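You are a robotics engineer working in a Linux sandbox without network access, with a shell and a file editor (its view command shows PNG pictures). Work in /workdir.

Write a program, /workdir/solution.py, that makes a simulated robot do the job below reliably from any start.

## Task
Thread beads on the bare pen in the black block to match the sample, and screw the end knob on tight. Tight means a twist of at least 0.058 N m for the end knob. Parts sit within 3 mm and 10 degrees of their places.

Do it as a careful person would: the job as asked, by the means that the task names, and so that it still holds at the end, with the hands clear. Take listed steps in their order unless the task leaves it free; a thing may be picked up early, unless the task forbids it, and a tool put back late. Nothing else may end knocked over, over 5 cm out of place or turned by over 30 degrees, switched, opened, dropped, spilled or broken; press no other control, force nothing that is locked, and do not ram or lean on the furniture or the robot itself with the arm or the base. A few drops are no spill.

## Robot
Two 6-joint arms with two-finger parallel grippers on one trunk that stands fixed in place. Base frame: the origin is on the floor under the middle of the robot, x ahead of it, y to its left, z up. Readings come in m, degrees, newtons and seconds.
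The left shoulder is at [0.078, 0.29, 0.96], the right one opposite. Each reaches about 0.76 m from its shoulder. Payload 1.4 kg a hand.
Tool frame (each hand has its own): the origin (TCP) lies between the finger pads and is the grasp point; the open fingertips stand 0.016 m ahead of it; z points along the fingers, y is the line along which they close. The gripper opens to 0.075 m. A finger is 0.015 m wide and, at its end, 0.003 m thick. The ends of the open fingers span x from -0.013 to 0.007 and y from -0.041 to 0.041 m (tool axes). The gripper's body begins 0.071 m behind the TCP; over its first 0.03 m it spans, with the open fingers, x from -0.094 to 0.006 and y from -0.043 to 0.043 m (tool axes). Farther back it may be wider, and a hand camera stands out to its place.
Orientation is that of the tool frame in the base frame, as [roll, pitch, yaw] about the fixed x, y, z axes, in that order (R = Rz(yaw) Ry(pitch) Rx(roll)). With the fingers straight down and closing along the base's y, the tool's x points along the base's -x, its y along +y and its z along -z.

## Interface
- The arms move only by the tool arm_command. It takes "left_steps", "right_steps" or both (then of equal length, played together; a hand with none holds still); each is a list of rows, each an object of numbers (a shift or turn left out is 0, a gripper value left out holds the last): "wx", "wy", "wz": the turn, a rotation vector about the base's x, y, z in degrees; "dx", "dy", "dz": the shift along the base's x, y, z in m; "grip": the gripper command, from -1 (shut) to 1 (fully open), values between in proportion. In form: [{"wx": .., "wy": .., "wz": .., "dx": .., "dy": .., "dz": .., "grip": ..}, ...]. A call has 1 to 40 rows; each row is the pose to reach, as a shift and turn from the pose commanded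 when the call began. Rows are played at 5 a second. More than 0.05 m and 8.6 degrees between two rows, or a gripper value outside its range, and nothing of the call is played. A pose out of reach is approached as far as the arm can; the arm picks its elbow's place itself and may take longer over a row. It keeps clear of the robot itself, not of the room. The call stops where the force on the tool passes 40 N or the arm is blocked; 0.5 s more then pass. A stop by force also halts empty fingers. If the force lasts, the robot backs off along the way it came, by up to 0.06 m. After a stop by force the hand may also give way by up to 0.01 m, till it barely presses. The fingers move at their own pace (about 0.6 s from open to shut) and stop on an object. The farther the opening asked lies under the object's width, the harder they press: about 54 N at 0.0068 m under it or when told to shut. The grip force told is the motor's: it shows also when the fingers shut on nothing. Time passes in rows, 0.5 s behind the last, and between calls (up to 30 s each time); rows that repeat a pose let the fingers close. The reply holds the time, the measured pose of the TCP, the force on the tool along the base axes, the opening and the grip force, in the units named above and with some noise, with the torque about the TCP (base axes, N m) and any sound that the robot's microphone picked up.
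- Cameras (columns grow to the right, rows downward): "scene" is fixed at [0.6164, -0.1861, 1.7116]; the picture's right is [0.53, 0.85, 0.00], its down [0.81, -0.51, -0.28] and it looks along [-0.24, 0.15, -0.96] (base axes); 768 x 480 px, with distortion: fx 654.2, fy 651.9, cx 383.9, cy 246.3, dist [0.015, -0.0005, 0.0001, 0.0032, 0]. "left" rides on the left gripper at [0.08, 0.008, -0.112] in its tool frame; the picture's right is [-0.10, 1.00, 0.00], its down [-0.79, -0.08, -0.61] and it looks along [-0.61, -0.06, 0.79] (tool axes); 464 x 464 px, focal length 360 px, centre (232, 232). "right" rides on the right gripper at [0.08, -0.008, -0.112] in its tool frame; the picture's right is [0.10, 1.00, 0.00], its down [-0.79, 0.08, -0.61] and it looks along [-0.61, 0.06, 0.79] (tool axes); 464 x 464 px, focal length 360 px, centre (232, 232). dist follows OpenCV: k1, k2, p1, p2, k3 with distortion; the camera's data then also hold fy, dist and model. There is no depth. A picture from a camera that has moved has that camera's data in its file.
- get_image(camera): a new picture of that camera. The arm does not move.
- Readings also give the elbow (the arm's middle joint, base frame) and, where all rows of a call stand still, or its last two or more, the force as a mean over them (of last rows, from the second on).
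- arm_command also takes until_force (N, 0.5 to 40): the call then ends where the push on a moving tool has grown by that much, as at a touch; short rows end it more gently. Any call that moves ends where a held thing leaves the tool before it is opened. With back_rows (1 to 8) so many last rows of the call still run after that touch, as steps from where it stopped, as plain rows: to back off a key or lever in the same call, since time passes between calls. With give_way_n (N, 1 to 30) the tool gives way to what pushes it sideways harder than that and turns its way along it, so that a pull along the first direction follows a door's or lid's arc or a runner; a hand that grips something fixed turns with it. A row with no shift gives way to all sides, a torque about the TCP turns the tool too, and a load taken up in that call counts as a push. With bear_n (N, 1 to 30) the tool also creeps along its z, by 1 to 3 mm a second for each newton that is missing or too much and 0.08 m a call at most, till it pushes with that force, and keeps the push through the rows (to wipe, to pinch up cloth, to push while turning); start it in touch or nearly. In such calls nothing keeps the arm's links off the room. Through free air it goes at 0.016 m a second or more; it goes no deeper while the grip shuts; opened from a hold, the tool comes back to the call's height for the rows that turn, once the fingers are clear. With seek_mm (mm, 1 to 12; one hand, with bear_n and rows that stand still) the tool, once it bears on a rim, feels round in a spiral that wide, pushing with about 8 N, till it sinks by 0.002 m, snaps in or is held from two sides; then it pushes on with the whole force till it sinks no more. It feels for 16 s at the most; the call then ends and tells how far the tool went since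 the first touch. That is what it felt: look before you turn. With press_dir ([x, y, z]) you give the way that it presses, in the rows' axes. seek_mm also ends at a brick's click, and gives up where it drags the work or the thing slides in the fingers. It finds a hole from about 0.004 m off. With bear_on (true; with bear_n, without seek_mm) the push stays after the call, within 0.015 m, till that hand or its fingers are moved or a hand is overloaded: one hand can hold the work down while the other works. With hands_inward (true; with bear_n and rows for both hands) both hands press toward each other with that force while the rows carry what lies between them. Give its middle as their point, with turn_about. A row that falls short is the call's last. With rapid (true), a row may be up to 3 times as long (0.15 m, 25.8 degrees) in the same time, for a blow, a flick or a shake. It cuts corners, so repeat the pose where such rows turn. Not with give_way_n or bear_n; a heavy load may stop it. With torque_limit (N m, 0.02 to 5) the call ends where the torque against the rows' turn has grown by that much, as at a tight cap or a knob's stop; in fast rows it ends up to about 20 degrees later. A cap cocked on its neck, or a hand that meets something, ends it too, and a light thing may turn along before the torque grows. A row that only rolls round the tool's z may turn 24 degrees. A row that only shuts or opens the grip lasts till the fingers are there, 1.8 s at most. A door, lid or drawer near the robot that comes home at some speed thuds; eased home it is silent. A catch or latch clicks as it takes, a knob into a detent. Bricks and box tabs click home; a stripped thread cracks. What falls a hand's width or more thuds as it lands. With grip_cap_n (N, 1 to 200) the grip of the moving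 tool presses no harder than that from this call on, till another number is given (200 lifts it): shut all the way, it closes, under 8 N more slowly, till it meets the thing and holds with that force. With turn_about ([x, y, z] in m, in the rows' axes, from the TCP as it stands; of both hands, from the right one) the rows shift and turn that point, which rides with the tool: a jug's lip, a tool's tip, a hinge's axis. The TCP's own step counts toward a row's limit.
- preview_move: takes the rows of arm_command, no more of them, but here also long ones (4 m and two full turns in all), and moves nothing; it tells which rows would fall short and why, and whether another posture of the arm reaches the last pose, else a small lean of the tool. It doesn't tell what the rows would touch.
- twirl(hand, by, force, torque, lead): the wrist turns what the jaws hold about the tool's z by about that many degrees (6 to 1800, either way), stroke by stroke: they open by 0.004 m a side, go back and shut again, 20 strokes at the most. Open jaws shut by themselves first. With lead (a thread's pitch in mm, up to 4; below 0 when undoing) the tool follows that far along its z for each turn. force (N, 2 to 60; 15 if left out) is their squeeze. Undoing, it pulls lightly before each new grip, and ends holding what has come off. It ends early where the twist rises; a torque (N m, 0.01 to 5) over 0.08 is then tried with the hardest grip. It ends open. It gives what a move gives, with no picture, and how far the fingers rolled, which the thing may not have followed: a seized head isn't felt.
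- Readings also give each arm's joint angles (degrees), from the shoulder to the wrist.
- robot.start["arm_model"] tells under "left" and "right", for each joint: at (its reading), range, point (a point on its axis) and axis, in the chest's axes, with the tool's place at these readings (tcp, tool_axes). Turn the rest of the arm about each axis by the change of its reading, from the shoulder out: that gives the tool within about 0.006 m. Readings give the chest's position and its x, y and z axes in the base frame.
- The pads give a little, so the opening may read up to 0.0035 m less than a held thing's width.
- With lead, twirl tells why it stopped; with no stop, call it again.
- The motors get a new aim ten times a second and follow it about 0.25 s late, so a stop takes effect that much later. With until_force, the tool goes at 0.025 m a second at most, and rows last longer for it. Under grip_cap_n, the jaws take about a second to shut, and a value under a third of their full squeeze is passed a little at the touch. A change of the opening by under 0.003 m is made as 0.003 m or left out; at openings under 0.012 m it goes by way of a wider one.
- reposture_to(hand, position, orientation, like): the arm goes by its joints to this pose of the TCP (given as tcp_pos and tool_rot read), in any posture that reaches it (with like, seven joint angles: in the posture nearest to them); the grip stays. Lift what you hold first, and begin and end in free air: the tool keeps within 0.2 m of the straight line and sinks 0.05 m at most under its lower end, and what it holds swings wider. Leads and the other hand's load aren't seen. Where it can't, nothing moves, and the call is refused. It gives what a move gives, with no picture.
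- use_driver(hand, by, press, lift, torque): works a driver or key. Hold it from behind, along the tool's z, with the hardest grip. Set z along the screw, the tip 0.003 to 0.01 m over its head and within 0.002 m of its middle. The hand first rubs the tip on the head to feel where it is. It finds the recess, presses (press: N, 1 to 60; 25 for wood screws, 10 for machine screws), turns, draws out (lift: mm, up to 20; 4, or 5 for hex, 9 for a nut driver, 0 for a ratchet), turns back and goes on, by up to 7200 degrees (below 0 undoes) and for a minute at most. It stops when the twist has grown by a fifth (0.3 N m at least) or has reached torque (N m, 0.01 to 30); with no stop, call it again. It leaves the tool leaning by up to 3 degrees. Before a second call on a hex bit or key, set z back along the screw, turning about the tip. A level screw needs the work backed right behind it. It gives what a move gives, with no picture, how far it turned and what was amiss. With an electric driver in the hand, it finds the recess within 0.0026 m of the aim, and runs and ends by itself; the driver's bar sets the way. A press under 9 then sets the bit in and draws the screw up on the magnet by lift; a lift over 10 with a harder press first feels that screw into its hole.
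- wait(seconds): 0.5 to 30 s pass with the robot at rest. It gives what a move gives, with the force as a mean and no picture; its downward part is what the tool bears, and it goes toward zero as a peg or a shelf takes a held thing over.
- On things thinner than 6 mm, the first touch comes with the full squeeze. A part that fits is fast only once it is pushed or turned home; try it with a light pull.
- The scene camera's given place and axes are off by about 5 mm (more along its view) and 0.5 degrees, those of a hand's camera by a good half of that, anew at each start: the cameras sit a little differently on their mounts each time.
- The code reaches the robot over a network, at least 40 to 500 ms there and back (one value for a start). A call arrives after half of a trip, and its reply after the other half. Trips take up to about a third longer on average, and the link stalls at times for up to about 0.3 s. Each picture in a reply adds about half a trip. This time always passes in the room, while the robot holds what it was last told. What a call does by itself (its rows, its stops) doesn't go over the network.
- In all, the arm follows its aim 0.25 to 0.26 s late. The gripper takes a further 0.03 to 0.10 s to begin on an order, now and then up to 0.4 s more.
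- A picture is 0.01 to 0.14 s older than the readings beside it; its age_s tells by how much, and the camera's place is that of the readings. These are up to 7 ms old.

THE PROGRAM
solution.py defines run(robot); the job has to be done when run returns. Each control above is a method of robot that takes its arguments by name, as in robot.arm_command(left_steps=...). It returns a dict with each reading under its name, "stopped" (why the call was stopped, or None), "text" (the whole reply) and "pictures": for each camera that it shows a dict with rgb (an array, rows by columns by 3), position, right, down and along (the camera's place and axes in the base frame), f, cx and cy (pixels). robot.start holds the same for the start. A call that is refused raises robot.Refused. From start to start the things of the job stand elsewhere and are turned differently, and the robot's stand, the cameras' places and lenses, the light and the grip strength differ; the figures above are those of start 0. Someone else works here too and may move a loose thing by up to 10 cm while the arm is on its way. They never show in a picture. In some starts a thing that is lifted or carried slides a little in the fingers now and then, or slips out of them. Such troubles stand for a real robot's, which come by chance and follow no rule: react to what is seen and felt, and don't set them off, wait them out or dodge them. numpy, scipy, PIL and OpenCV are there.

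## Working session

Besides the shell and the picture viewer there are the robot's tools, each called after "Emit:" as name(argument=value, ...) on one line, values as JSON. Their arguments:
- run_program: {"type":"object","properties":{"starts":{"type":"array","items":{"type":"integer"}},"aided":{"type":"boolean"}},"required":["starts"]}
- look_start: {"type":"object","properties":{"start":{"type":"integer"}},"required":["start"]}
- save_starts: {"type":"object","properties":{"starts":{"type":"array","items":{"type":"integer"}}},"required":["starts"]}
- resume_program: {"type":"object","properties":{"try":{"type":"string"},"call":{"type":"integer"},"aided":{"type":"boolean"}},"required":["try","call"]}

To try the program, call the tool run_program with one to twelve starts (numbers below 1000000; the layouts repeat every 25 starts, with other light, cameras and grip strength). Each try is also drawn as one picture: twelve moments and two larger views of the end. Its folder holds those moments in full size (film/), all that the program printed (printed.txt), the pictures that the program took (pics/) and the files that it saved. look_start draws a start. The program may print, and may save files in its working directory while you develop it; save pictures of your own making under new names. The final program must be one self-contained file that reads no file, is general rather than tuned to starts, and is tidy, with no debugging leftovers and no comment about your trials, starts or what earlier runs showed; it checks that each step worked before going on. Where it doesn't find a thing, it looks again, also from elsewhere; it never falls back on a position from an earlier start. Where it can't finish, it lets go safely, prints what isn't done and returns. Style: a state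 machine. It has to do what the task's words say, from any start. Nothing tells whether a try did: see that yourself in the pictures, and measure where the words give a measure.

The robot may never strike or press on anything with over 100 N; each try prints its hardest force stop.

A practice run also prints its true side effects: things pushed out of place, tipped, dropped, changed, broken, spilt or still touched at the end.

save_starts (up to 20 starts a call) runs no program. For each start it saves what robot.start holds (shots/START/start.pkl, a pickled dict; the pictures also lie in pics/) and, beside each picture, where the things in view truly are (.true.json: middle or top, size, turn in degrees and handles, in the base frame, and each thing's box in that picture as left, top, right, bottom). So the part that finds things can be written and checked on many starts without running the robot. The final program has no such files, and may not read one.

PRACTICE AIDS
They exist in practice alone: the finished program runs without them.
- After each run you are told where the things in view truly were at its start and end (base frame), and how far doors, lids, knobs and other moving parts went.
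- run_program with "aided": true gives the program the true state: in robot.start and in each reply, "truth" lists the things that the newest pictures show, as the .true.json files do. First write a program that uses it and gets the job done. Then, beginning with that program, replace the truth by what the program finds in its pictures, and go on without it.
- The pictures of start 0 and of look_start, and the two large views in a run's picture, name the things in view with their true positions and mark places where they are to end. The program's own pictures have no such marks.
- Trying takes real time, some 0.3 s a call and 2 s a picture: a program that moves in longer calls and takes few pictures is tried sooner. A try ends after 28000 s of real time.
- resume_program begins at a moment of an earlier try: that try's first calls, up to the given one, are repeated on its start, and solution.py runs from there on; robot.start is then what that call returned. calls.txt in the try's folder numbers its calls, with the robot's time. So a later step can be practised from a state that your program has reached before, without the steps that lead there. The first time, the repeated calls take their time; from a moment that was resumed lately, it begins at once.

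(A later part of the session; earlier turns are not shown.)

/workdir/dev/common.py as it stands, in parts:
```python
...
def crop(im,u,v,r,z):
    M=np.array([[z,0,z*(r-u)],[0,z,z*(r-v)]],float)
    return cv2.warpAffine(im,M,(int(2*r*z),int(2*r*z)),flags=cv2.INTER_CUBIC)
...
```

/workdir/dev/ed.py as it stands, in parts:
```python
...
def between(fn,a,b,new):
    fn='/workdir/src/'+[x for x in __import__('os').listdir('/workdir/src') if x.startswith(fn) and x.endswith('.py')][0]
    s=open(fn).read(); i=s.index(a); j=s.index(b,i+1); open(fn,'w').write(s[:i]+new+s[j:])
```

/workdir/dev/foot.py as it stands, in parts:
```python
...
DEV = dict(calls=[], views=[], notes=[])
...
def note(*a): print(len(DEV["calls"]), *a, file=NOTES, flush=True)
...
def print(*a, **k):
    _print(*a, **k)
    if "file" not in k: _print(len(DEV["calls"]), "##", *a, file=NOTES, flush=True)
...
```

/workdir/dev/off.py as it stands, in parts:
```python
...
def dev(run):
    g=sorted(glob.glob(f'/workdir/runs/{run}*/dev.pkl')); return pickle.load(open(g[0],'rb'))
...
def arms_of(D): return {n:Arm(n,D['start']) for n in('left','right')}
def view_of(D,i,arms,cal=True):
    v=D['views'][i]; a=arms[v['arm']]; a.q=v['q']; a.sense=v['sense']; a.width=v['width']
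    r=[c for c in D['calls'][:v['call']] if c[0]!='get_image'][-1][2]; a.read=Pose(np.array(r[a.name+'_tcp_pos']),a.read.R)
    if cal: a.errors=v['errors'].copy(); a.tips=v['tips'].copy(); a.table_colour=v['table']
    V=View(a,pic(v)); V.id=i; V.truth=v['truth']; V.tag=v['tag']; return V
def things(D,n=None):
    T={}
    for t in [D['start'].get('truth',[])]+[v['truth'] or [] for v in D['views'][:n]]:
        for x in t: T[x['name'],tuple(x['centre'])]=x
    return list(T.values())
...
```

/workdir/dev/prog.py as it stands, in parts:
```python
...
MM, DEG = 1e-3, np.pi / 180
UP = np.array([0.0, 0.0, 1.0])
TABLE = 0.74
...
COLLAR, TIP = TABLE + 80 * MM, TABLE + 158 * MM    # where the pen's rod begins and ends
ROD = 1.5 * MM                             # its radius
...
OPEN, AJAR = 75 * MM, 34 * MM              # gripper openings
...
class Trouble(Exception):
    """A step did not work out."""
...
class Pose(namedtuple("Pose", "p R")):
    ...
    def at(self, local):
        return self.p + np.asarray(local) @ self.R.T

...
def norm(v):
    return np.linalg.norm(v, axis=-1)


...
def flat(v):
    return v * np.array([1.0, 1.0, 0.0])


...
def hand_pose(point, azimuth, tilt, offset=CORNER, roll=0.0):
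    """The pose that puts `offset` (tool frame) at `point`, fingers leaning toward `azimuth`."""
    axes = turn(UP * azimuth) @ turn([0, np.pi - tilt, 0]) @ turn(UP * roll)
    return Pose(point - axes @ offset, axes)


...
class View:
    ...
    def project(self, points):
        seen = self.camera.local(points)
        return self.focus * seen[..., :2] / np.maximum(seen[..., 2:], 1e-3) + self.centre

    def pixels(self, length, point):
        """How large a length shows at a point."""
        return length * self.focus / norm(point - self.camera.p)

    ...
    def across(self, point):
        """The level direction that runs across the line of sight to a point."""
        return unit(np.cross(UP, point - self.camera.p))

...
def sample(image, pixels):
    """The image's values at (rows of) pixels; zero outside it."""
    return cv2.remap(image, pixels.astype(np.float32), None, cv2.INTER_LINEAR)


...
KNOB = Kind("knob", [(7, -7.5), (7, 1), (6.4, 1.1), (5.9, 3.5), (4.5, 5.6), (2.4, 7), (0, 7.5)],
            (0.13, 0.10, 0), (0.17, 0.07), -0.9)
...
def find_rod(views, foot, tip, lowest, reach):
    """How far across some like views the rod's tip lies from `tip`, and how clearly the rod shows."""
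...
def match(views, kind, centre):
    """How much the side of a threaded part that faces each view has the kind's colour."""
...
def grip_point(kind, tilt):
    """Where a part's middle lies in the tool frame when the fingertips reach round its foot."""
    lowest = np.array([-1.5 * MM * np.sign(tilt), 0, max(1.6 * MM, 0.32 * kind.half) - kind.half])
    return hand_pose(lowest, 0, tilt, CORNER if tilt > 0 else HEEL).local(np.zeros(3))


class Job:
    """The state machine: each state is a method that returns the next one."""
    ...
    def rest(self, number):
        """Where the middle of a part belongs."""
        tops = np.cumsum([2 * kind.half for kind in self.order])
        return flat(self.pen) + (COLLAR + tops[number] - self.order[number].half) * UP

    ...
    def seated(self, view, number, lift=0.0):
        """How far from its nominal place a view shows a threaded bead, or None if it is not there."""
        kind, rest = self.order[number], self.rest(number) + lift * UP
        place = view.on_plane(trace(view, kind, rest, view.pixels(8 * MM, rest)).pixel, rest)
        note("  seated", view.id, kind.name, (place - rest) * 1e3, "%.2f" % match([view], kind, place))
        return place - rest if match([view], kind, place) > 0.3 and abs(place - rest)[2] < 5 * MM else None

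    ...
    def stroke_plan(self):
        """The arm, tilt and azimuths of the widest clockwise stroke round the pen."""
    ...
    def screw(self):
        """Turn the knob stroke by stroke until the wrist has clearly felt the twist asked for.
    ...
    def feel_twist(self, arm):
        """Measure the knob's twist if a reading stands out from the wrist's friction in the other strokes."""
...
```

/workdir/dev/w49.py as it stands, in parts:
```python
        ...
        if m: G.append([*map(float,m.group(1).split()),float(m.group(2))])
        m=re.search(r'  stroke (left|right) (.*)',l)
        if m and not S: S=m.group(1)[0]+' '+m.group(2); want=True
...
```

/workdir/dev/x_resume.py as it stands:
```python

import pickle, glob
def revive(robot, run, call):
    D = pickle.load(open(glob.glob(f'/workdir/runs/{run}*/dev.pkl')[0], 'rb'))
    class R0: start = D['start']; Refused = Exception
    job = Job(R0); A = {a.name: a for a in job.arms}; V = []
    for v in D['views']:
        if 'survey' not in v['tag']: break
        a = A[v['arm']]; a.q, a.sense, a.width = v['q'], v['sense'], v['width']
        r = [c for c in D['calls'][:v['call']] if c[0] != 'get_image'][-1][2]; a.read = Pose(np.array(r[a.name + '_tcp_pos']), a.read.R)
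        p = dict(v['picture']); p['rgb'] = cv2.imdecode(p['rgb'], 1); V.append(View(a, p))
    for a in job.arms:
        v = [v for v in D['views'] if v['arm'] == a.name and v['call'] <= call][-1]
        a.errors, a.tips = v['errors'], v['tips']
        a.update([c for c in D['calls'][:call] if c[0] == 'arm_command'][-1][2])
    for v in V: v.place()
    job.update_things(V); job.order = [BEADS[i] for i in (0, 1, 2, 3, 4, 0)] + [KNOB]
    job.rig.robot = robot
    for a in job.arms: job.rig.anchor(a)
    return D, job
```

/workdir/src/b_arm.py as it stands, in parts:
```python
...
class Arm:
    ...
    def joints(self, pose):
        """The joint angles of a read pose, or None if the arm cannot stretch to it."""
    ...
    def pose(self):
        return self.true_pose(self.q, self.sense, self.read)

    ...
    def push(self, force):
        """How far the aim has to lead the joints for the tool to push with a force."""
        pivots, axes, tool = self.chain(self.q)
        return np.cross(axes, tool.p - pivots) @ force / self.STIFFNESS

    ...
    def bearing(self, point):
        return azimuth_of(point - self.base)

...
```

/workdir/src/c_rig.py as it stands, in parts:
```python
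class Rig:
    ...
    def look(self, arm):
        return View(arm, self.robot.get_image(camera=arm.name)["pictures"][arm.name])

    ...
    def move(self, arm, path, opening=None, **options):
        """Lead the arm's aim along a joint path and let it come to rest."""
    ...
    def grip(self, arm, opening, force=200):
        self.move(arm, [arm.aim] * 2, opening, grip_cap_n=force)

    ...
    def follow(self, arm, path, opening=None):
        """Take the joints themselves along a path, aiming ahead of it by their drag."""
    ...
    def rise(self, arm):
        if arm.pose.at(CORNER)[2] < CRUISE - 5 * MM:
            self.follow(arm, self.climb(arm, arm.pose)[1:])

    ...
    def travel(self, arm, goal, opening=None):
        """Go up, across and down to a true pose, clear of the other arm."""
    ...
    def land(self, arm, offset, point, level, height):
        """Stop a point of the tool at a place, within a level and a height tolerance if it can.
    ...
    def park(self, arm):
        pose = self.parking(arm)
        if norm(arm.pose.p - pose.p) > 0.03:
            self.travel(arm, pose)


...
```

```bash
cd /workdir/dev && cp -r ../src src_043 && cat > e18.py <<'E'
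from ed import *
between('g', '    def screw(self):', '    def feel_twist(self, arm):', '''    def screw(self):
        """Turn the knob stroke by stroke until the wrist has clearly felt the twist asked for.

        The fingers reach well down the knob's side, as they would slide off its dome. They press
        down while they turn, so that the loose block stays put.
        """
        for each in self.arms:
            self.rig.park(each)
        arm, tilt, azimuths = self.stroke_plan()
        note("  stroke", arm.name, tilt / DEG, (azimuths[[0, -1]] - arm.bearing(self.pen)) / DEG)
        offset, knob = grip_point(KNOB, tilt), self.rest(-1) - 2.5 * MM * UP
        self.rig.travel(arm, hand_pose(knob + 24 * MM * UP, azimuths[0], tilt, offset), AJAR)
        if self.seated(self.rig.look(arm), len(self.order) - 2) is None:
            raise Trouble("the pen is not where it was")

        def swing(angles, lift, lead=0):
            poses = [hand_pose(knob + lift * UP, angle, tilt, offset) for angle in angles]
            self.rig.follow(arm, [self.rig.joints(arm, pose) + lead for pose in poses])

        sag = 0.0                       # of the hand while the fingers shut
        while self.turned < self.TURNS * 2 * np.pi and not self.tight:
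            self.rig.land(arm, offset, knob + sag * UP, 2 * MM, 1.5 * MM)
            self.rig.grip(arm, 0)
            note("  grip", (arm.pose.at(offset) - knob) * 1e3, arm.width * 1e3, DEV['calls'][-1][2][arm.name + '_grasp_force'])
            if not 11 * MM < arm.width < 16 * MM:
                self.done -= arm.width < 8 * MM
                raise Trouble("the fingers do not hold the knob")
            sag += 0.3 * (knob - arm.pose.at(offset))[2]
            press = arm.push(-4 * UP)
            swing(azimuths[1:], -2 * MM, press)
            self.turned += np.ptp(azimuths)
            note("stroke", len(self.twists) + 1, "twist %.2f" % (arm.twist - np.median(self.twists + [arm.twist])), (arm.pose.at(offset) - knob) * 1e3, arm.width * 1e3)
            self.feel_twist(arm)
            self.rig.move(arm, [arm.aim - press])
            self.rig.grip(arm, AJAR)
            swing(azimuths[::-1], 6 * MM)
        self.rig.rise(arm)
        return self.verify if self.tight else self.finish

''')
E
cat ed.py; python3 e18.py && cat > x_exp.py <<'E'
import re
RUNS = {140: ('043_start140', 321), 210: ('043_start210', 0)}
def run(robot):
    np.set_printoptions(precision=2)
    D, self = revive(robot, RUN, CALL); self.done = 7
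    feel = self.feel_twist
    def block(arm):
        T = robot.get_image(camera='scene')['truth'] + robot.get_image(camera=arm.name)['truth']
        return {t['name']: (np.round(np.array(t['centre']) * 1e3).tolist(), t['yaw']) for t in T if t['name'] in ('pen block', 'end knob')}
    def logged(arm):
        feel(arm)
        if len(self.twists) % 8 == 1 or len(self.twists) > 29: print(len(self.twists), block(arm))
    self.feel_twist = logged
    Job.MARGIN = EXTRA
    print(self.screw().__name__)
E
grep -n -E "knob is on|  stroke" ../runs/043_start140/notes.txt ../runs/043_start210/notes.txt | head -12; sed -n 318,324p ../runs/043_start140/calls.txt
```

```text
def sub(fn,a,b,cnt=1):
    fn='/workdir/src/'+[x for x in __import__('os').listdir('/workdir/src') if x.startswith(fn) and x.endswith('.py')][0]
    s=open(fn).read(); assert s.count(a)>=1,(fn,a); open(fn,'w').write(s.replace(a,b,cnt))
def between(fn,a,b,new):
    fn='/workdir/src/'+[x for x in __import__('os').listdir('/workdir/src') if x.startswith(fn) and x.endswith('.py')][0]
    s=open(fn).read(); i=s.index(a); j=s.index(b,i+1); open(fn,'w').write(s[:i]+new+s[j:])
../runs/043_start140/notes.txt:254:320 ## the knob is on the rod
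../runs/043_start140/notes.txt:255:322   stroke right 40.0 [ 35. -35.]
../runs/043_start140/notes.txt:385:719   stroke right 40.0 [ 35. -35.]
../runs/043_start140/notes.txt:391:750   stroke right 40.0 [ 35. -35.]
../runs/043_start140/notes.txt:397:783   stroke right 40.0 [ 35. -35.]
../runs/043_start140/notes.txt:404:818   stroke right 40.0 [ 35. -35.]
../runs/043_start140/notes.txt:414:876   stroke right 40.0 [ 35. -35.]
../runs/043_start140/notes.txt:420:907   stroke right 40.0 [ 35. -35.]
../runs/043_start210/notes.txt:213:297 ## the knob is on the rod
../runs/043_start210/notes.txt:214:299   stroke left 40.0 [ 35. -35.]
../runs/043_start210/notes.txt:370:707   stroke left 40.0 [ 35. -35.]
../runs/043_start210/notes.txt:381:766   stroke left 40.0 [ 35. -35.]
318 902.5 s arm_command
319 904.0 s arm_command
320 906.3 s arm_command
321 914.6 s arm_command
322 920.6 s arm_command
323 927.3 s arm_command
324 927.5 s get_image
```

```bash
cd /workdir && sed -i "s/^RUNS = .*/RUN, CALL, EXTRA = '043_start140', 322, 0.25/" dev/x_exp.py && ./build.sh dev/x_resume.py dev/x_exp.py && cat build.sh
```

```text
1645 dev/prog.py
#!/bin/sh
# build.sh [final | extra files...]
cd /workdir
cat src/*.py > dev/prog.py
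if [ "$1" = final ]; then cp dev/prog.py solution.py; else cat dev/prog.py "$@" dev/foot.py > solution.py; fi
python -m py_compile solution.py && wc -l dev/prog.py
```

Emit:
resume_program(try="043_start140", call=322, aided=true)

```text
start 140: the program ran to its end; ended at 1873 s after 364 calls; force stops 0; side effects: none; picture: runs/044_start140/film.png
truly, at the start (base frame, m): gold spacer bead middle [0.222, -0.398, 0.744], turned 16.0 degrees; purple round bead middle [0.551, -0.291, 0.747], turned -154.0 degrees; white faceted bead middle [0.307, -0.207, 0.745], turned 103.0 degrees; pink melon bead middle [0.371, -0.24, 0.748], turned -25.0 degrees; teal round bead middle [0.386, -0.329, 0.747], turned -18.0 degrees; gold spacer bead middle [0.474, -0.375, 0.744], turned 161.0 degrees; end knob middle [0.513, -0.044, 0.748], turned 65.0 degrees; blue faceted bead middle [0.343, -0.371, 0.755], turned -135.0 degrees; pin board middle [0.325, -0.353, 0.747], turned -135.0 degrees; bare pen middle [0.439, -0.284, 0.822], turned -135.0 degrees; pen block middle [0.439, -0.284, 0.764], turned -135.0 degrees; pin board middle [0.508, -0.169, 0.747], turned -135.0 degrees; yellow round bead middle [0.564, -0.224, 0.757], turned -135.0 degrees
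truly, at the end (base frame, m): gold spacer bead middle [0.44, -0.281, 0.887], turned 175.0 degrees; purple round bead middle [0.44, -0.282, 0.835], turned -114.0 degrees; pink melon bead middle [0.441, -0.281, 0.86], turned 24.0 degrees; teal round bead middle [0.44, -0.281, 0.876], turned 43.0 degrees; end knob middle [0.441, -0.282, 0.898], turned -87.0 degrees; bare pen middle [0.441, -0.282, 0.822], turned -144.0 degrees; pen block middle [0.441, -0.282, 0.764], turned -140.0 degrees; blue faceted bead middle [0.343, -0.371, 0.755], turned -135.0 degrees; pin board middle [0.325, -0.353, 0.747], turned -135.0 degrees; yellow round bead middle [0.564, -0.224, 0.757], turned -135.0 degrees; pin board middle [0.508, -0.169, 0.747], turned -135.0 degrees; sample stand middle [0.703, -0.242, 0.823], turned -107.0 degrees
1 {'end knob': ([441.0, -285.0, 901.0], 36.0), 'pen block': ([439.0, -284.0, 764.0], -135.0)}
9 {'end knob': ([441.0, -285.0, 900.0], -160.0), 'pen block': ([439.0, -284.0, 764.0], -135.0)}
17 {'end knob': ([441.0, -284.0, 900.0], 4.0), 'pen block': ([440.0, -284.0, 764.0], -135.0)}
25 {'end knob': ([440.0, -284.0, 899.0], 174.0), 'pen block': ([440.0, -284.0, 764.0], -135.0)}
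30 {'end knob': ([440.0, -284.0, 898.0], -174.0), 'pen block': ([440.0, -284.0, 764.0], -135.0)}
31 {'end knob': ([440.0, -284.0, 898.0], 118.0), 'pen block': ([440.0, -284.0, 764.0], -135.0)}
the knob resists with 0.056 N m
32 {'end knob': ([440.0, -283.0, 898.0], 48.0), 'pen block': ([440.0, -284.0, 764.0], -135.0)}
the knob resists with 0.117 N m
33 {'end knob': ([441.0, -284.0, 898.0], -19.0), 'pen block': ([440.0, -284.0, 764.0], -136.0)}
the knob resists with 0.177 N m
34 {'end knob': ([441.0, -282.0, 898.0], -81.0), 'pen block': ([441.0, -282.0, 764.0], -139.0)}
the knob resists with 0.161 N m
35 {'end knob': ([441.0, -282.0, 898.0], -90.0), 'pen block': ([441.0, -282.0, 764.0], -140.0)}
verify
calls 364 views 27 real 814 cpu 9 rss 351 (-1, -1) (-1, -1)
```

```bash
cd /workdir && grep -E "  grip " runs/044_start140/notes.txt | cut -c1-60 | sed -n '1~4p'; grep -E "^[0-9]+ stroke" runs/044_start140/notes.txt | sed -n '1~4p'; grep -h -E "^[0-9]+ ## [a-z_]+: " runs/03[0-9]_*/notes.txt runs/043_*/notes.txt | grep -v "sample:" | sed -E 's/^[0-9]+ ## //; s/(gold|purple|white|pink|teal)/BEAD/; s/row [0-9]+//; s/left|right/ARM/g' | cut -c1-110 | sort | uniq -c | sort -rn; ls -d runs/03[0-9]_* runs/043_* | wc -l
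```

```text
8   grip [ 0.74 -0.21 -0.03] 12.6 58.5
35   grip [-0.09 -1.23 -1.09] 12.6 59.3
59   grip [-0.85 -0.07  0.31] 12.6 59.4
103   grip [-0.28 -0.9   0.72] 12.6 59.0
143   grip [-1.83 -0.86  0.75] 12.6 59.2
171   grip [ 0.2  -1.49 -1.54] 12.6 59.5
213   grip [-0.76  0.    1.56] 12.200000000000001 58.9
241   grip [-1.44 -0.01 -0.79] 12.200000000000001 59.6
292   grip [ 0.2  -0.31  0.25] 12.6 58.8
9 stroke 1 twist 0.00 [-0.26 -0.19 -1.43] 12.6
36 stroke 5 twist -0.02 [-0.   -1.11 -2.33] 12.6
60 stroke 9 twist -0.01 [ 0.09 -0.27 -1.13] 12.6
104 stroke 13 twist 0.02 [-0.83 -0.09 -0.42] 12.6
144 stroke 17 twist 0.00 [-0.53  0.43 -0.72] 12.6
172 stroke 21 twist 0.01 [-1.14 -0.85 -2.56] 12.6
214 stroke 25 twist 0.00 [0.03 0.14 0.3 ] 12.6
242 stroke 29 twist -0.04 [-0.74  1.49 -2.08] 12.200000000000001
293 stroke 33 twist 0.19 [ 0.42 -0.21 -0.87] 12.6
     62 choose: no BEAD is in view and within reach
     43 pick: the BEAD is no longer where it was
     39 done: the beads match the sample and the knob is tight
     33 pick: the fingers do not hold the BEAD
     23 align: the part does not line up with the rod
     22 screw: the ARM arm stopped: stopped in  (ARM hand): the held thing ARM the tool; the commanded pose is now the
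     20 align: the BEAD did not go onto the rod
     16 pick: the knob is no longer where it was
     14 set_down: a move is out of the ARM arm's reach
     10 choose: no knob is in view and within reach
      9 rake: the BEAD is out of reach
      8 pick: the ARM arm stopped: it fell short
      7 set_down: there is no free spot on the table
      7 recover: the ARM arm stopped: it fell short
      7 choose: a move is out of the ARM arm's reach
      6 screw: the knob does not get tight
      5 align: the ARM camera does not show the BEAD over the rod
      3 pick: the fingers do not get to the part
      3 finish: the ARM arm stopped: it fell short
      3 align: the knob did not go onto the rod
      3 align: the ARM camera does not show the knob over the rod
      3 _choose: no BEAD is in view and within reach
      2 pick: the fingertips do not meet the table
      2 pick: a place is out of the ARM arm's reach
      2 finish: a move is out of the ARM arm's reach
      2 align: the ARM arm stopped: it fell short
      1 survey: the ARM arm stopped: it fell short
      1 search: the ARM arm stopped: it fell short
      1 pick: the fingertips meet something at another height than the part's foot
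      1 pick: the ARM arm stopped: stopped in  (ARM hand): the force on the tool passed its limit at 40 N (the reading
      1 finish: there is no free spot on the table
      1 finish: the ARM arm has no free way
      1 confirm: the BEAD bead is not on the pen
84
```

```bash
cd /workdir && grep -E "^[0-9]+ ## [a-z_]+: " runs/039_*/notes.txt runs/043_*/notes.txt | grep -v -E "sample:|done:|screw:" | sed 's#runs/##; s#/notes.txt##' | cut -c1-150; grep -n -B22 -A22 "is not on the pen" runs/043_start132/notes.txt | cut -c1-130
```

```text
039_start110:184 ## pick: the fingers do not hold the pink
039_start110:291 ## pick: the gold is no longer where it was
039_start125:210 ## pick: the gold is no longer where it was
039_start128:101 ## pick: the fingers do not hold the purple
039_start130:187 ## pick: the fingers do not hold the teal
039_start131:201 ## pick: the pink is no longer where it was
039_start132:222 ## pick: the gold is no longer where it was
039_start138:155 ## pick: the fingers do not hold the white
039_start160:168 ## align: the part does not line up with the rod
039_start160:199 ## pick: the white is no longer where it was
039_start160:351 ## pick: the gold is no longer where it was
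043_start132:67 ## pick: the gold is no longer where it was
043_start132:122 ## confirm: the gold bead is not on the pen
043_start132:384 ## align: the part does not line up with the rod
043_start133:129 ## pick: the white is no longer where it was
043_start133:168 ## pick: the left arm stopped: it fell short
043_start133:347 ## align: the gold did not go onto the rod
043_start135:301 ## pick: the gold is no longer where it was
043_start139:243 ## align: the part does not line up with the rod
043_start139:290 ## align: the part does not line up with the rod
043_start139:349 ## align: the part does not line up with the rod
043_start140:916 ## finish: the right arm stopped: it fell short
043_start143:138 ## pick: the purple is no longer where it was
043_start145:109 ## pick: the fingers do not hold the purple
043_start149:183 ## align: the pink did not go onto the rod
043_start152:82 ## pick: the fingers do not hold the gold
043_start152:223 ## align: the pink did not go onto the rod
043_start152:358 ## align: the knob did not go onto the rod
7-98   sight 39 gold [353.3 -25.4 744. ] 1.00 0.04 [3.6 1.7]
8-99     land [ 1.1  1.2 -0.2] [1.2 1.1 0. ]
9-100     land [-0.2 -0.  -0.2] [-0.2 -0.1  0. ]
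10-101     touch 0.35 741.8 [-3.1, 2.0, 4.6]
11-102     touch 0.04 741.2 [-3.3, 3.1, 7.0]
12-103   sight 40 gold [349.5 -23.4 745.2] 0.95 0.61 [-4.3 -1.5]
13-104     land [ 0.2 -1.2 -0.2] [ 0.3 -1.2  0. ]
14-106   thread -20.000000000000004 -136.49650780272296 0.6449150502986137 0.27634036376204657
15-110     land [-0.3 -0.5 -0.4] [-0.3 -0.6  0. ]
16-112    43 part [-1.6  0.3  0.1] [-0.2  0.  -0.6] 0.96 0.85
17-112    43 rod 5.5 0.081
18-112    42 rod 0.1 0.101
19-112   miss 5.05 [-2.8  5.   4. ]
20-113     land [ 0.5  0.1 -2.4] [ 0.7 -0.1  0. ]
21-114     land [-2.   0.1  1.1] [-2.1  0.2  0. ]
22-115     land [-0.1 -0.2 -0.2] [-0.1 -0.2  0. ]
23-117    45 part [-1.7  0.3 -0.7] [-0.   0.  -0.1] 1.00 0.85
24-117    45 rod 5.4 0.083
25-117    44 rod 0.4 0.104
26-117   miss 0.04 [-2.7  5.4  4. ]
27-118   sunk [ -4.3   6.4 -14.1]
28-122   seated 46 gold [ 3.8 -0.7 -7. ] 0.00
29:122 ## confirm: the gold bead is not on the pen
30-148   chose [463.6  -4.7 744. ] left 10.000000000000002 40.0 34.800000000000004
31-153   sight 57 gold [465.   -5.1 744. ] 1.00 0.53 [0.8 2. ]
32-154     land [ 1.6  2.5 -0.9] [1.8 2.3 0. ]
33-155     land [ 0.1 -1.4  0.9] [-0.2 -1.1  0. ]
34-156     touch 0.26 741.1 [-1.1, 0.6, 4.1]
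35-157     touch 0.04 740.7 [-2.2, 2.3, 5.2]
36-158   sight 58 gold [460.9  -2.9 744.7] 0.94 0.66 [-0.7 -2.6]
37-159     land [-0.7  1.2 -2. ] [-0.   0.6  0. ]
38-160     land [-0.1 -0.9 -0.8] [ 0.2 -1.2  0. ]
39-162   thread -20.000000000000004 -136.49650780272296 0.6449150502986137 0.27634036376204657
40-166     land [-0.7 -0.8 -0.9] [-0.6 -0.9  0. ]
41-168    61 part [-1.6  0.3 -0.7] [-0.   0.  -0.5] 0.98 0.93
42-168    61 rod -2.7 0.064
43-168    60 rod 1.1 0.100
44-168   miss 6.11 [ 3.6 -4.1  4. ]
45-169     land [ 0.1 -0.5 -0. ] [ 0.1 -0.5  0. ]
46-170     land [0.7 0.2 1.6] [0.5 0.3 0. ]
47-171     land [-0.9  0.9 -1. ] [-0.8  0.9  0. ]
48-172     land [-0.7  0.8 -3.1] [-0.5  0.6  0. ]
49-173     land [ 1.1 -1.9  1.9] [ 1.  -1.8  0. ]
50-174     land [ 0.1 -0.3 -1. ] [ 0.2 -0.3  0. ]
51-176    63 part [-1.4  0.3 -0.5] [-0.2  0.  -0.6] 0.95 0.93
```

```bash
cd /workdir/dev && cat > w50.py <<'E'
from off import *
D = dev('043_start132'); A = arms_of(D)
seen = {}
for i, v in enumerate(D['views']):
    for t in v['truth'] or []:
        if 'gold' in t['name'] or 'pen' in t['name']:
            k = (t['name'], tuple(np.round(np.array(t['centre']) * 1e3).astype(int).tolist()))
            if k not in seen: seen[k] = i; print(i, v['call'], v['tag'][-2:], k, t.get('size'), t.get('tilt'))
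    if i > 64: break
ims = []
for i in (42, 44, 45, 46):
    V = view_of(D, i, A); pen = [t for t in things(D) if t['name'] == 'bare pen'][0]['centre']
    p = V.project(np.r_[pen[:2], 0.87]); ims.append(cv2.resize(crop(V.rgb, p, 110, 2) if 0 else V.rgb, (400, 400)))
cv2.imwrite('/workdir/dev/o50.png', cv2.cvtColor(np.hstack(ims), cv2.COLOR_RGB2BGR))
E
python3 w50.py; grep -n "chose\|on the rod" ../runs/043_start132/notes.txt | cut -c1-100
```

```text
0 3 ['run', 'survey'] ('gold spacer bead', (652, -31, 744)) [0.014, 0.014, 0.008] 0
0 3 ['run', 'survey'] ('gold spacer bead', (401, 36, 744)) [0.014, 0.014, 0.008] 0
0 3 ['run', 'survey'] ('bare pen', (511, -40, 822)) [0.013, 0.013, 0.152] 0
0 3 ['run', 'survey'] ('pen block', (511, -40, 764)) [0.07, 0.07, 0.048] 0
28 67 ['close_in', 'sight'] ('gold spacer bead', (354, -17, 744)) [0.014, 0.014, 0.008] 0
29 75 ['search', 'look_around'] ('gold spacer bead', (347, -26, 744)) [0.014, 0.014, 0.008] 0
41 109 ['run', 'align'] ('gold spacer bead', (509, -40, 940)) [0.014, 0.014, 0.008] 1
42 111 ['align', 'measure'] ('gold spacer bead', (511, -40, 909)) [0.014, 0.014, 0.008] 1
44 116 ['align', 'measure'] ('gold spacer bead', (508, -35, 909)) [0.014, 0.014, 0.008] 1
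46 122 ['run', 'confirm'] ('gold spacer bead', (459, -6, 744)) [0.014, 0.014, 0.008] 180
46 122 ['run', 'confirm'] ('bare pen', (512, -41, 822)) [0.013, 0.013, 0.152] 2
59 165 ['run', 'align'] ('gold spacer bead', (509, -39, 934)) [0.014, 0.014, 0.008] 179
60 167 ['align', 'measure'] ('gold spacer bead', (512, -39, 909)) [0.014, 0.014, 0.008] 179
62 175 ['align', 'measure'] ('gold spacer bead', (514, -44, 909)) [0.014, 0.014, 0.008] 179
64 181 ['run', 'confirm'] ('gold spacer bead', (511, -41, 824)) [0.014, 0.014, 0.008] 179
64 181 ['run', 'confirm'] ('bare pen', (511, -41, 822)) [0.013, 0.013, 0.152] 1
3:64   chose [404.5  36.9 744. ] right 0.0 40.0 34.800000000000004
6:94   chose [351.2 -25.4 744. ] left 0.0 40.0 34.800000000000004
30:148   chose [463.6  -4.7 744. ] left 10.000000000000002 40.0 34.800000000000004
57:181 ## the gold is on the rod
58:181   chose [442.7 -62.7 747. ] right 0.0 40.0 37.8
92:218 ## the purple is on the rod
93:218   chose [372.3 166.3 745. ] right 0.0 40.0 38.00000000000001
121:250 ## the white is on the rod
122:250   chose [ 546.1 -261.8  748.5] right 0.0 40.0 42.6
169:297 ## the pink is on the rod
170:297   chose [359.5 -53.7 747. ] right 0.0 40.0 37.8
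205:335 ## the teal is on the rod
206:335   chose [655.5 -29.7 744. ] right 0.0 45.0 34.800000000000004
295:404 ## the gold is on the rod
296:404   chose [ 330.1 -119.8  747.5] right 0.0 40.0 35.0
327:437 ## the knob is on the rod
```

View /workdir/dev/o50.png

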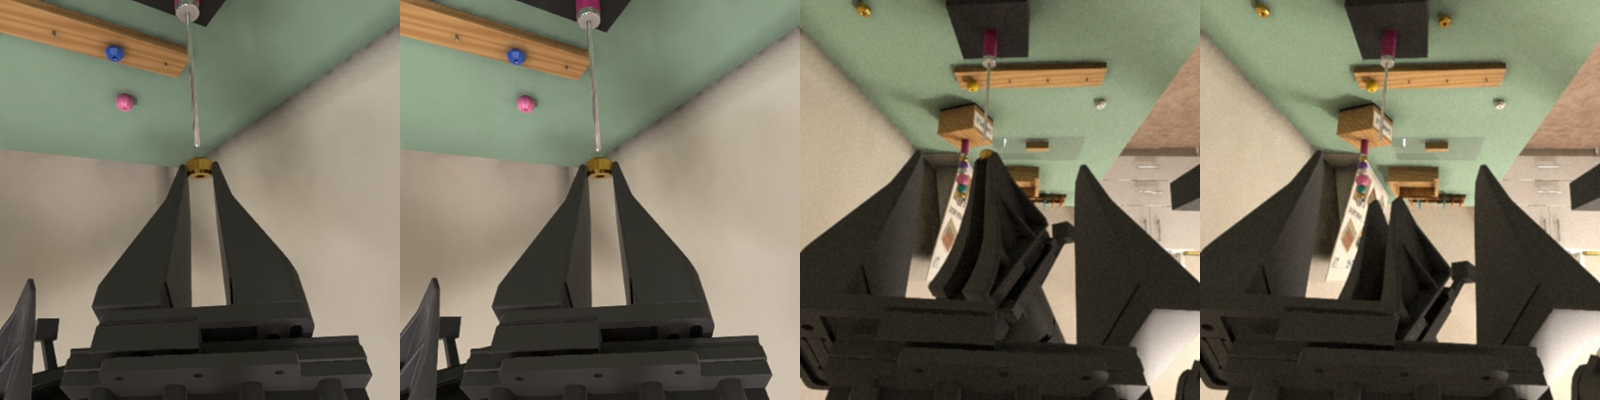

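```bash
cd /workdir && sed -n 108,335p src/d_view.py
```

```text
def silhouette(view, points, count=64):
    """Evenly spaced pixels on the outline of a convex thing, and their outward normals."""
    hull = cv2.convexHull(view.project(points).astype(np.float32))[:, 0]
    hull = np.vstack([hull, hull[0]])
    along = np.r_[0, np.cumsum(norm(np.diff(hull, axis=0)))]
    marks = np.linspace(0, along[-1], count, endpoint=False)
    rim = np.c_[np.interp(marks, along, hull[:, 0]), np.interp(marks, along, hull[:, 1])]
    tangents = unit(np.roll(rim, -1, axis=0) - np.roll(rim, 1, axis=0))
    return rim, tangents[:, ::-1] * [1, -1]


Fit = namedtuple("Fit", "pixel share")


def fit_outline(view, rim, normals, reach, mask, pull=0):
    """Shift an outline by up to `reach` pixels onto the edges round a mask; `pull` favours small shifts.

    Returns the shift and the share of the outline that was seen.
    """
    step = 0.2
    offsets = np.arange(-1.5 * reach - 4, 1.5 * reach + 4, step)
    strips = rim[:, None] + normals[:, None] * offsets[:, None]

    def beside(image, pixels):
        return sample(image, strips + normals[:, None] * pixels)

    def best_shift(score, around, span):
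        shifts = around + span * np.dstack(np.meshgrid(*[np.linspace(-1, 1, 21)] * 2)).reshape(-1, 2)
        places = np.dstack(np.broadcast_arrays((shifts @ normals.T - offsets[0]) / step, np.arange(len(rim))))
        values = sample(score, places)
        best = np.argmax(values.mean(axis=1) - pull * (norm(shifts - around) / span) ** 2)
        return shifts[best], values[best]

    outer, inner = beside(view.smooth, 0.7), beside(view.smooth, -0.7)
    edge = norm(outer - inner) / (0.05 * norm(outer + inner + view.smooth_table))
    depths = np.array([0.7, 1.5, 2.5]) * np.clip(np.ptp(rim[:, 0]) / 28, 1, 2)
    inside, outside = [np.mean([beside(np.float32(mask), side * depth) for depth in depths], axis=0) for side in (-1, 1)]
    outside = np.maximum(outside, 0)
    score = 0.6 * np.maximum(inside, 0) * edge / (1 + edge) + 0.4 * (inside - outside)
    shift, values = best_shift(score, np.zeros(2), reach)
    window = np.ones((1, round(3 / step)))
    crest = (edge / (0.3 + cv2.dilate(edge, window))) ** 2
    shift, _ = best_shift(crest * cv2.dilate(np.maximum(inside - outside, 0), window), shift, 2.5)
    return Fit(shift, np.mean(values > 0.15))


def trace(view, kind, centre, reach, mask=None):
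    """Find the pixel of a part's middle within `reach` pixels of where `centre` shows.

    The mask tells how much each pixel may belong to the part; by default its colour does.
    """
    rim, normals = silhouette(view, centre + kind.points)
    if kind is BARREL:                  # beads may hide its top
        shows = normals @ unit(view.project(centre + MM * UP) - view.project(centre)) < 0.5
        rim, normals = rim[shows], normals[shows]
    fit = fit_outline(view, rim, normals, reach, view.mask(kind) if mask is None else mask)
    return fit._replace(pixel=view.project(centre) + fit.pixel)


def beyond(pixels, rim):
    """Which pixels lie outside an outline."""
    return np.array([cv2.pointPolygonTest(np.float32(rim), pixel, True) < -1 for pixel in pixels.tolist()])


def find_held(view, plate, arm, kind, part):
    """How far from `part` a view shows what the other arm holds: the fingers first, then the part in them.

    The plate is the same view without the hand.
    """
    fingers = [arm.pose.at((FINGER_END + [0, arm.width / 2, 0]) * [1, side, 1]) for side in (-1, 1)]
    fingers.sort(key=lambda finger: norm(finger[0] - view.camera.p))
    (near, out_near), (far, out_far), (rim, out) = [silhouette(view, points) for points in (*fingers, part + kind.points)]
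    onward = unit(view.project(arm.pose.at(CORNER)) - view.project(arm.pose.at([-5 * MM, 0, 0])))
    normals = np.vstack([out_near, out_far])
    shows = np.r_[beyond(near, far), beyond(far, near) & beyond(far, rim)] & (normals @ onward > -0.5)
    face = np.median(sample(view.colour, (0.7 * near.mean(axis=0) + 0.3 * near)[None])[0], axis=0)
    new, odd = view.changed(plate, part - 15 * MM * UP), view.colour - face
    dark = new * np.clip(1.8 - 4 * odd[..., 2], 0, 1) * np.clip(3 - 10 * norm(odd[..., :2]), 0, 1)
    hand = fit_outline(view, np.vstack([near, far])[shows], normals[shows], view.pixels(6 * MM, part), dark)
    like, shows = view.mask(kind), beyond(rim, near)
    mask = like * new - 0.5 * (1 - like) * (1 - new)
    fit = fit_outline(view, rim[shows] + hand.pixel, out[shows], view.pixels(4 * MM, part), mask, 0.25)
    note("  ", view.id, "part", 1e3 * (view.on_plane(view.project(part) + hand.pixel, part) - part), 1e3 * (view.on_plane(view.project(part) + fit.pixel, part) - part), "%.2f %.2f" % (hand.share, fit.share))
    if hand.share + fit.share < 0.7:
        raise Trouble(f"the {view.arm.name} camera does not show the {kind.name} in the fingers")
    return view.on_plane(view.project(part) + hand.pixel + fit.pixel, part) - part


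Sighting = namedtuple("Sighting", "view kind pixel share colour wood")


def examine(view, kind, centre, reach, mask):
    """Fit a standing part's outline, and take the colours inside and around it."""
    pixel, share = trace(view, kind, centre, reach, mask)
    rim = silhouette(view, centre + kind.points)[0] - view.project(centre)
    rings = sample(view.colour, pixel + np.multiply.outer([0.3, 0.45, 0.6, 1.6], rim))
    colour = np.median(rings[:3], axis=(0, 1)) - [0, 0, np.percentile(rings[3, :, 2], 65)]
    return Sighting(view, kind, pixel, share, colour, WOOD.likeness(rings[3]).mean())


def spot(views, kind):
    """Whatever in some views looks like a standing part of one kind."""
    found = []
    for view in views:
        mask = view.mask(kind)
        _, _, stats, middles = cv2.connectedComponentsWithStats(np.uint8(cv2.GaussianBlur(mask, (0, 0), 1.2) > 0.35))
        for label in np.flatnonzero(stats[1:, 4] >= 12) + 1:
            centre = view.at_height(middles[label], kind.levels[0])
            if not 0.06 < norm(centre - view.camera.p) < 0.9:
                continue
            rim = silhouette(view, centre + kind.points)[0]
            area, size = cv2.contourArea(rim.astype(np.float32)), np.ptp(rim, axis=0)
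            if 0.2 < stats[label, 4] / area < 1.8 and np.all(stats[label, 2:4] <= 1.35 * size + 3):
                found.append(examine(view, kind, centre, 2 + 0.2 * size.max(), mask))
    return [each for each in found if each.share > 0.35]


def looks_like(kind, colour, share):
    nearest = min(PARTS, key=lambda each: norm((colour - each.colour) * [1, 1, 0.5]))
    return kind is BARREL or (nearest is kind and kind.oddness(colour) < 0.85 and (share > 0.7 or kind is KNOB))


class Thing:
    """A part that was found: its kind and the place of its middle."""

    def __init__(self, kind, place, sightings=()):
        self.kind, self.place, self.sightings = kind, place, sightings
        self.raised = place[2] > kind.levels[0] + BOARD / 2


def gather(sightings, kind, gate, least=3):
    """The things on which at least so many sightings of one kind agree within `gate` pixels."""
    things = []
    if len(sightings) < least:
        return things
    places = np.array([s.view.at_height(s.pixel, level) for level in kind.levels for s in sightings])
    votes = np.maximum(1 - np.transpose([norm(s.view.project(places) - s.pixel) / gate for s in sightings]) ** 2, 0)
    while True:
        best = votes.sum(axis=1).argmax()
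        members = np.flatnonzero(votes[best])
        if len(members) < least:
            return things
        votes[:, members] = 0
        agreed = [sightings[i] for i in members]
        if looks_like(kind, np.median([s.colour for s in agreed], axis=0), np.median([s.share for s in agreed])):
            on_table = np.median([s.wood for s in agreed]) < 0.2
            things.append(Thing(kind, meet(agreed, kind.levels[0] if on_table else places[best, 2]), agreed))


def meet(sightings, height, slack=0.01 * MM):
    """The point within about `slack` of a height that lies nearest to the sightings' rays."""
    weight = (0.1 * DEG / slack) ** 2
    normal, pull = np.diag([0, 0, weight]), weight * height * UP
    for s in sightings:
        ray, eye = s.view.ray(s.pixel), s.view.camera.p
        across = (np.eye(3) - np.outer(ray, ray)) / norm(s.view.at_height(s.pixel, height) - eye) ** 2
        normal, pull = normal + across, pull + across @ eye
    return np.linalg.solve(normal, pull)


def seen_empty(views, place):
    """In how many views there is only table at a place."""
    return sum(sample(view.table, view.project(place)[None, None]).item() > 0.9 for view in views)


def take_stock(views):
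    """All the things that the views agree on, the best seen first, one to a place."""
    found = [thing for kind in PARTS + [BARREL]
             for thing in gather(spot(views, kind), kind, 3.5 if kind in BEADS else 6)]
    things = []
    for thing in sorted(found, key=lambda each: -sum(s.share for s in each.sightings)):
        own = sum(all(norm(s.view.project(other.place) - s.pixel) > s.view.pixels(other.kind.radius, other.place)
                      for other in things) for s in thing.sightings)
        if (own > max(2, 2 * seen_empty(views, thing.place))
                and all(norm(flat(thing.place - other.place)) > (0.05 if other.kind is BARREL else 0.014)
                        for other in things)):
            things.append(thing)
    return things


def find_rod(views, foot, tip, lowest, reach):
    """How far across some like views the rod's tip lies from `tip`, and how clearly the rod shows."""
    side, offsets = views[0].across(tip), np.arange(-reach, reach, 0.1 * MM)
    heights = np.arange(max(lowest, tip[2] - 30 * MM), tip[2] - 1.5 * MM, 0.5 * MM)
    part = ((heights - foot[2]) / (tip[2] - foot[2]))[:, None, None]
    grid = foot + part * (tip - foot + offsets[:, None] * side)
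    flank = ROD + 2.2 / views[0].pixels(1, tip)
    scores = []
    for view in views:
        left, *inner, right = [sample(view.smooth, view.project(grid + way * side)) / norm(view.smooth_table)
                               for way in (-flank, *np.linspace(-ROD, ROD, 7), flank)]
        ridge = np.mean([np.minimum(np.minimum(norm(each - left), norm(each - right)), 0.15) for each in inner], axis=0)
        scores.append(np.mean(ridge - 0.3 * np.minimum(norm(left - right), 0.2), axis=0))
    score = np.mean(scores, axis=0)
    return offsets[score.argmax()], score.max()


def match(views, kind, centre):
    """How much the side of a threaded part that faces each view has the kind's colour."""
    heights = np.linspace(-0.7, 0.7, 6) * kind.half
    radii = np.interp(heights, kind.profile[:, 1], kind.profile[:, 0])
    scores = []
    for view in views:
        facing = np.array([heading(azimuth_of(view.camera.p - centre) + a) for a in np.linspace(-0.5, 0.5, 5)])
        points = centre + radii[:, None, None] * facing + heights[:, None, None] * UP
        scores.append(kind.likeness(sample(view.colour, view.project(points))).mean())
    return np.mean(scores)


def read_stack(views, barrel):
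    """The beads on a finished pen from the collar up, each with how well it matches."""
    length = round((TIP - COLLAR) / MM)
    scores = {(kind, foot): match(views, kind, flat(barrel) + (COLLAR + foot * MM + kind.half) * UP)
              for kind in BEADS for foot in range(-3, length)}
    stacks = []
    for start in range(-3, 4):
        best = {start: (0.0, [])}
        for foot in range(start, length):
            for kind in BEADS if foot in best else []:
                height, (total, stack) = round(2 * kind.half / MM), best[foot]
                if total + scores[kind, foot] * height > best.get(foot + height, (-1,))[0]:
                    best[foot + height] = (total + scores[kind, foot] * height, stack + [(kind, scores[kind, foot])])
        stacks += [(total / (top - start), stack) for top, (total, stack) in best.items()
                   if length - 11 <= top - start <= length - 3]
    return max(stacks, key=lambda each: each[0])[1]
```

```bash
cd /workdir/dev && cat > w51.py <<'E'
from off import *
D = dev('043_start132'); A = arms_of(D); F = D['fits'][0]; print(F)
ims = []
for i in (F['plate'], F['view'], 45):
    V = view_of(D, i, A); tip = F['tip']; c = V.project(tip - 0.035 * UP)
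    x0, y0 = int(c[0]) - 50, int(c[1]) - 80; im = cv2.resize(V.rgb[max(y0,0):y0 + 160, x0:x0 + 100], None, fx=5, fy=5, interpolation=cv2.INTER_CUBIC)
    for p, col in ((tip, (255, 0, 0)), (flat(tip) + COLLAR * UP, (255, 0, 0)), (tip + 0.0055 * V.across(tip), (0, 0, 255))):
        cv2.circle(im, tuple(((V.project(p) - [x0, max(y0,0)] + .5) * 5).astype(int).tolist()), 3, col, -1)
    ims.append(im)
cv2.imwrite('/workdir/dev/o50.png', cv2.cvtColor(np.hstack(ims), cv2.COLOR_RGB2BGR))
E
python3 w51.py
```

```text
{'view': 43, 'own': 42, 'plate': 41, 'part': array([ 0.52, -0.04,  0.91]), 'kind': 'gold', 'tip': array([ 0.52, -0.04,  0.9 ]), 'seat': 0.82, 'done': 0}
```

View /workdir/dev/o50.png

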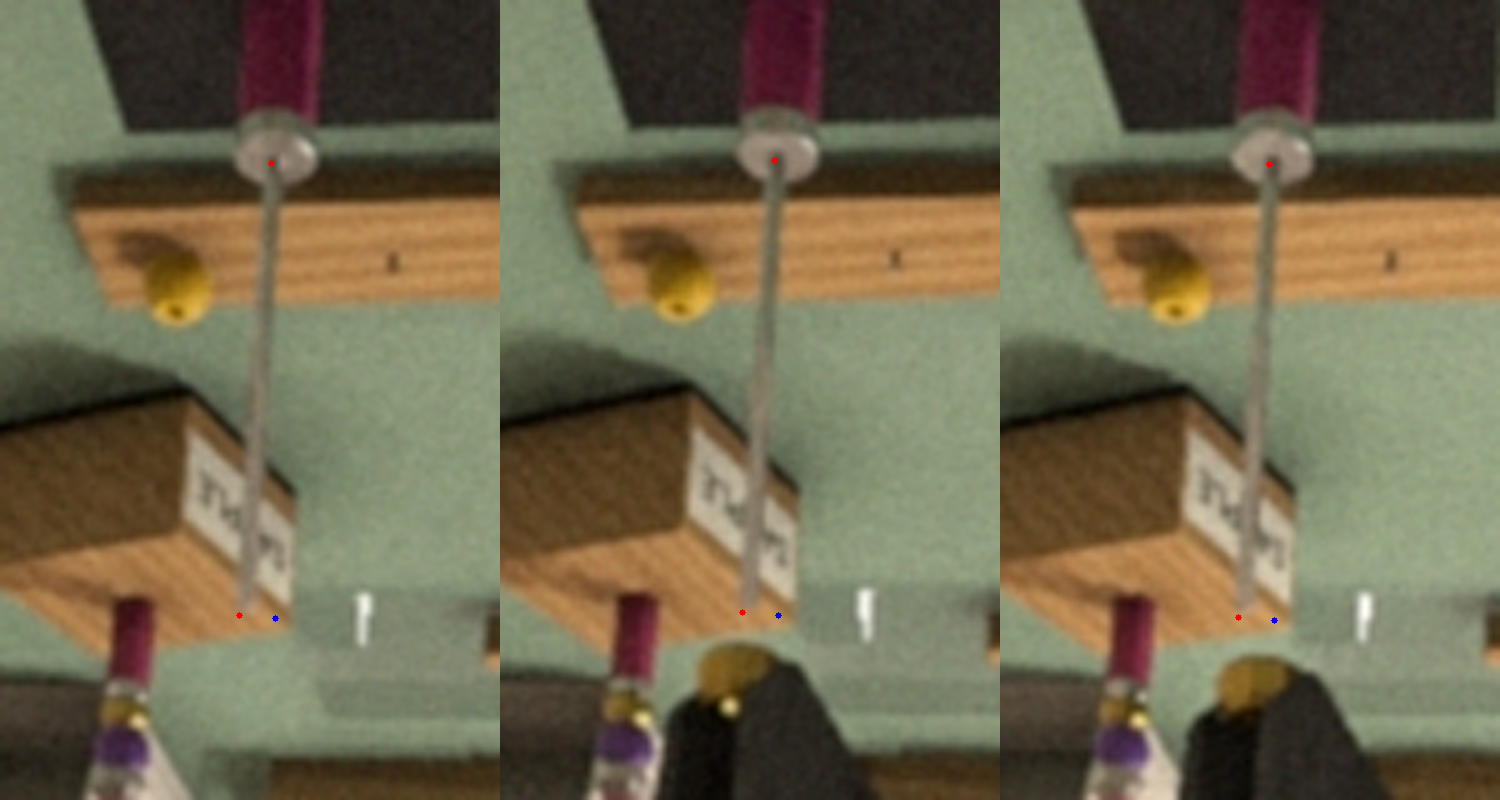

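```bash
cd /workdir/dev && cat > w52.py <<'E'
from off import *
import re
for f in sorted(glob.glob('/workdir/runs/039*/notes.txt') + glob.glob('/workdir/runs/043*/notes.txt')):
    for l in open(f):
        m = re.match(r'(\d+) ## pick: the fingers do not hold the (\w+)', l)
        if m and 'knob' not in l:
            run = f.split('/')[-2]; D = dev(run); c = int(m.group(1)); out = []
            for v in D['views']:
                if c - 12 < v['call'] < c + 30:
                    for t in v['truth'] or []:
                        if m.group(2) in t['name']:
                            k = (tuple(np.round(np.array(t['centre']) * 1e3).astype(int).tolist()), t.get('tilt'))
                            if k not in [o[1] for o in out]: out.append((v['call'] - c, k))
            r = D['calls'][c - 1]; n = 'left' if 'left_steps' in r[1] else 'right'
            print(run, m.group(2), r[2][n + '_gripper_width'], out)
E
python3 w52.py; grep -E -B12 "does not line up" ../runs/043_start139/notes.txt | grep -v land | cut -c1-110 | head -50
```

```text
039_start110 pink 0.0 [(-11, ((469, -22, 748), 0)), (-6, ((390, -10, 748), 0))]
039_start128 purple 0.0 [(-11, ((538, 203, 747), 0)), (-3, ((549, 256, 747), 0))]
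039_start130 teal 0.0 [(-11, ((518, -3, 747), 0)), (-3, ((461, -28, 747), 0))]
039_start138 white 0.0 [(-11, ((430, -34, 745), 0)), (-3, ((455, 43, 745), 0))]
043_start145 purple 0.0 [(-7, ((281, 49, 747), 0)), (-2, ((291, 100, 747), 0))]
043_start152 gold 0.0 [(-6, ((271, -1, 744), 0)), (-6, ((530, -108, 744), 0))]
236    78 rod -1.0 0.105
236    77 rod 7.0 0.074
236   miss 5.31 [-4.4  6.6  7. ]
243    80 part [ 1.6  0.4 -1.8] [0.1 0.  0.5] 0.95 0.93
243    80 rod -1.0 0.102
243    79 rod 3.6 0.068
243   miss 0.30 [-3.2  1.7  7. ]
243 ## align: the part does not line up with the rod
--
287    93 part [ 1.6  0.3 -1.6] [ 0.3  0.  -0.3] 0.92 0.88
287    93 rod -1.6 0.100
287    92 rod 3.5 0.079
287   miss 0.64 [-3.6  0.7  7. ]
290    95 part [ 1.9  0.3 -1.5] [ 0.2  0.  -0.3] 0.87 0.90
290    95 rod -1.5 0.101
290    94 rod 3.9 0.074
290   miss 5.42 [-3.9  1.1  7. ]
290 ## align: the part does not line up with the rod
--
340   miss 0.29 [-2.8  2.3  7. ]
349    110 part [ 1.5  0.1 -1.4] [ 0.3  0.  -0.5] 0.86 0.79
349    110 rod -1.6 0.105
349    109 rod 3.4 0.080
349   miss 3.86 [-2.9  1.7  7. ]
349 ## align: the part does not line up with the rod
```

```bash
cd /workdir/dev && cat > w53.py <<'E'
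from off import *
from multiprocessing import Pool
def new_rod(views, foot, tip, lowest, reach):
    side, offsets = views[0].across(tip), np.arange(-reach, reach, 0.1 * MM)
    heights = np.arange(lowest, tip[2] - 1.5 * MM, 0.5 * MM)
    part = ((heights - foot[2]) / (tip[2] - foot[2]))[:, None, None]
    flank = ROD + 2.2 / views[0].pixels(1, tip)
    def score(view, start):
        grid = start + part * (tip - start + offsets[:, None] * side)
        left, *inner, right = [sample(view.smooth, view.project(grid + way * side)) / norm(view.smooth_table)
                               for way in (-flank, *np.linspace(-ROD, ROD, 7), flank)]
        ridge = np.mean([np.minimum(np.minimum(norm(each - left), norm(each - right)), 0.15) for each in inner], axis=0)
        return np.mean(ridge - 0.3 * np.minimum(norm(left - right), 0.2), axis=0)
    S = np.array([np.mean([score(view, foot + shift * side) for view in views], axis=0) for shift in np.arange(-4, 4.1, 1) * MM])
    s = S.max(axis=0); b = s.argmax(); rival = s[abs(offsets - offsets[b]) > 3 * MM].max()
    return offsets[b], s.max(), S[:, b].argmax() - 4, rival
def one(run):
    D = dev(run); A = arms_of(D); out = []
    for F in D['fits']:
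        if TIP - F['seat'] < 20 * MM: continue
        foot = flat(F['tip']) + (TABLE + 6 * MM) * UP
        for ids in ([F['plate'], F['view']], [F['own']]):
            V = [view_of(D, i, A) for i in ids]
            out.append((run, ids, F['tip'], F['seat'], *find_rod(V, foot, F['tip'], F['seat'] + 2 * MM, 9 * MM), *new_rod(V, foot, F['tip'], F['seat'] + 2 * MM, 9 * MM)))
    return out
if __name__ == '__main__':
    runs = [f.split('/')[-1] for f in sorted(glob.glob('/workdir/runs/039*') + glob.glob('/workdir/runs/043*'))]
    R = sum(Pool(4).map(one, runs), []); pickle.dump(R, open('rod53.pkl', 'wb'))
    X = np.array([r[4:] for r in R]); own = np.array([len(r[1]) == 1 for r in R]); d = (X[:, 2] - X[:, 0]) * 1e3
    for m in (own, ~own): print(m.sum(), 'diff pct', np.percentile(abs(d[m]), [50, 90, 97, 100]), 'shift', np.bincount((X[m, 4] + 4).astype(int)), 'score', np.percentile(X[m, 3], [0, 2, 50]) * 100, 'ratio', np.percentile(X[m, 5] / X[m, 3], [50, 95, 100]))
    for r, e in zip(R, d):
        if abs(e) > 0.65: print(r[0], r[1], '%.0f old %.1f %.3f new %.1f %.3f %d rival %.3f' % (r[3] * 1e3, r[4] * 1e3, r[5], r[6] * 1e3, *r[7:]))
E
nproc; time python3 w53.py
```

```text
2
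332 diff pct [0.1 0.2 0.4 3.5] shift [  6   3  14  60 117 102  21   4   5] score [5.36 6.54 9.3 ] ratio [0.34 0.68 0.99]
332 diff pct [0.1 0.2 0.4 4.4] shift [  0   1  12  50 149  79  22  13   6] score [2.02 5.69 9.61] ratio [0.43 0.69 0.86]
039_start128 [79] 869 old -3.1 0.103 new -3.8 0.104 4 rival 0.007
043_start132 [41, 43] 820 old 5.5 0.081 new 1.2 0.074 -1 rival 0.061
043_start132 [41, 45] 820 old 5.4 0.083 new 1.0 0.073 -1 rival 0.059
043_start139 [41] 828 old 6.5 0.068 new 3.0 0.074 0 rival 0.056
043_start147 [55] 852 old -2.1 0.084 new -1.3 0.077 -4 rival 0.019
real	0m58.078s
user	1m50.730s
sys	0m0.680s
```

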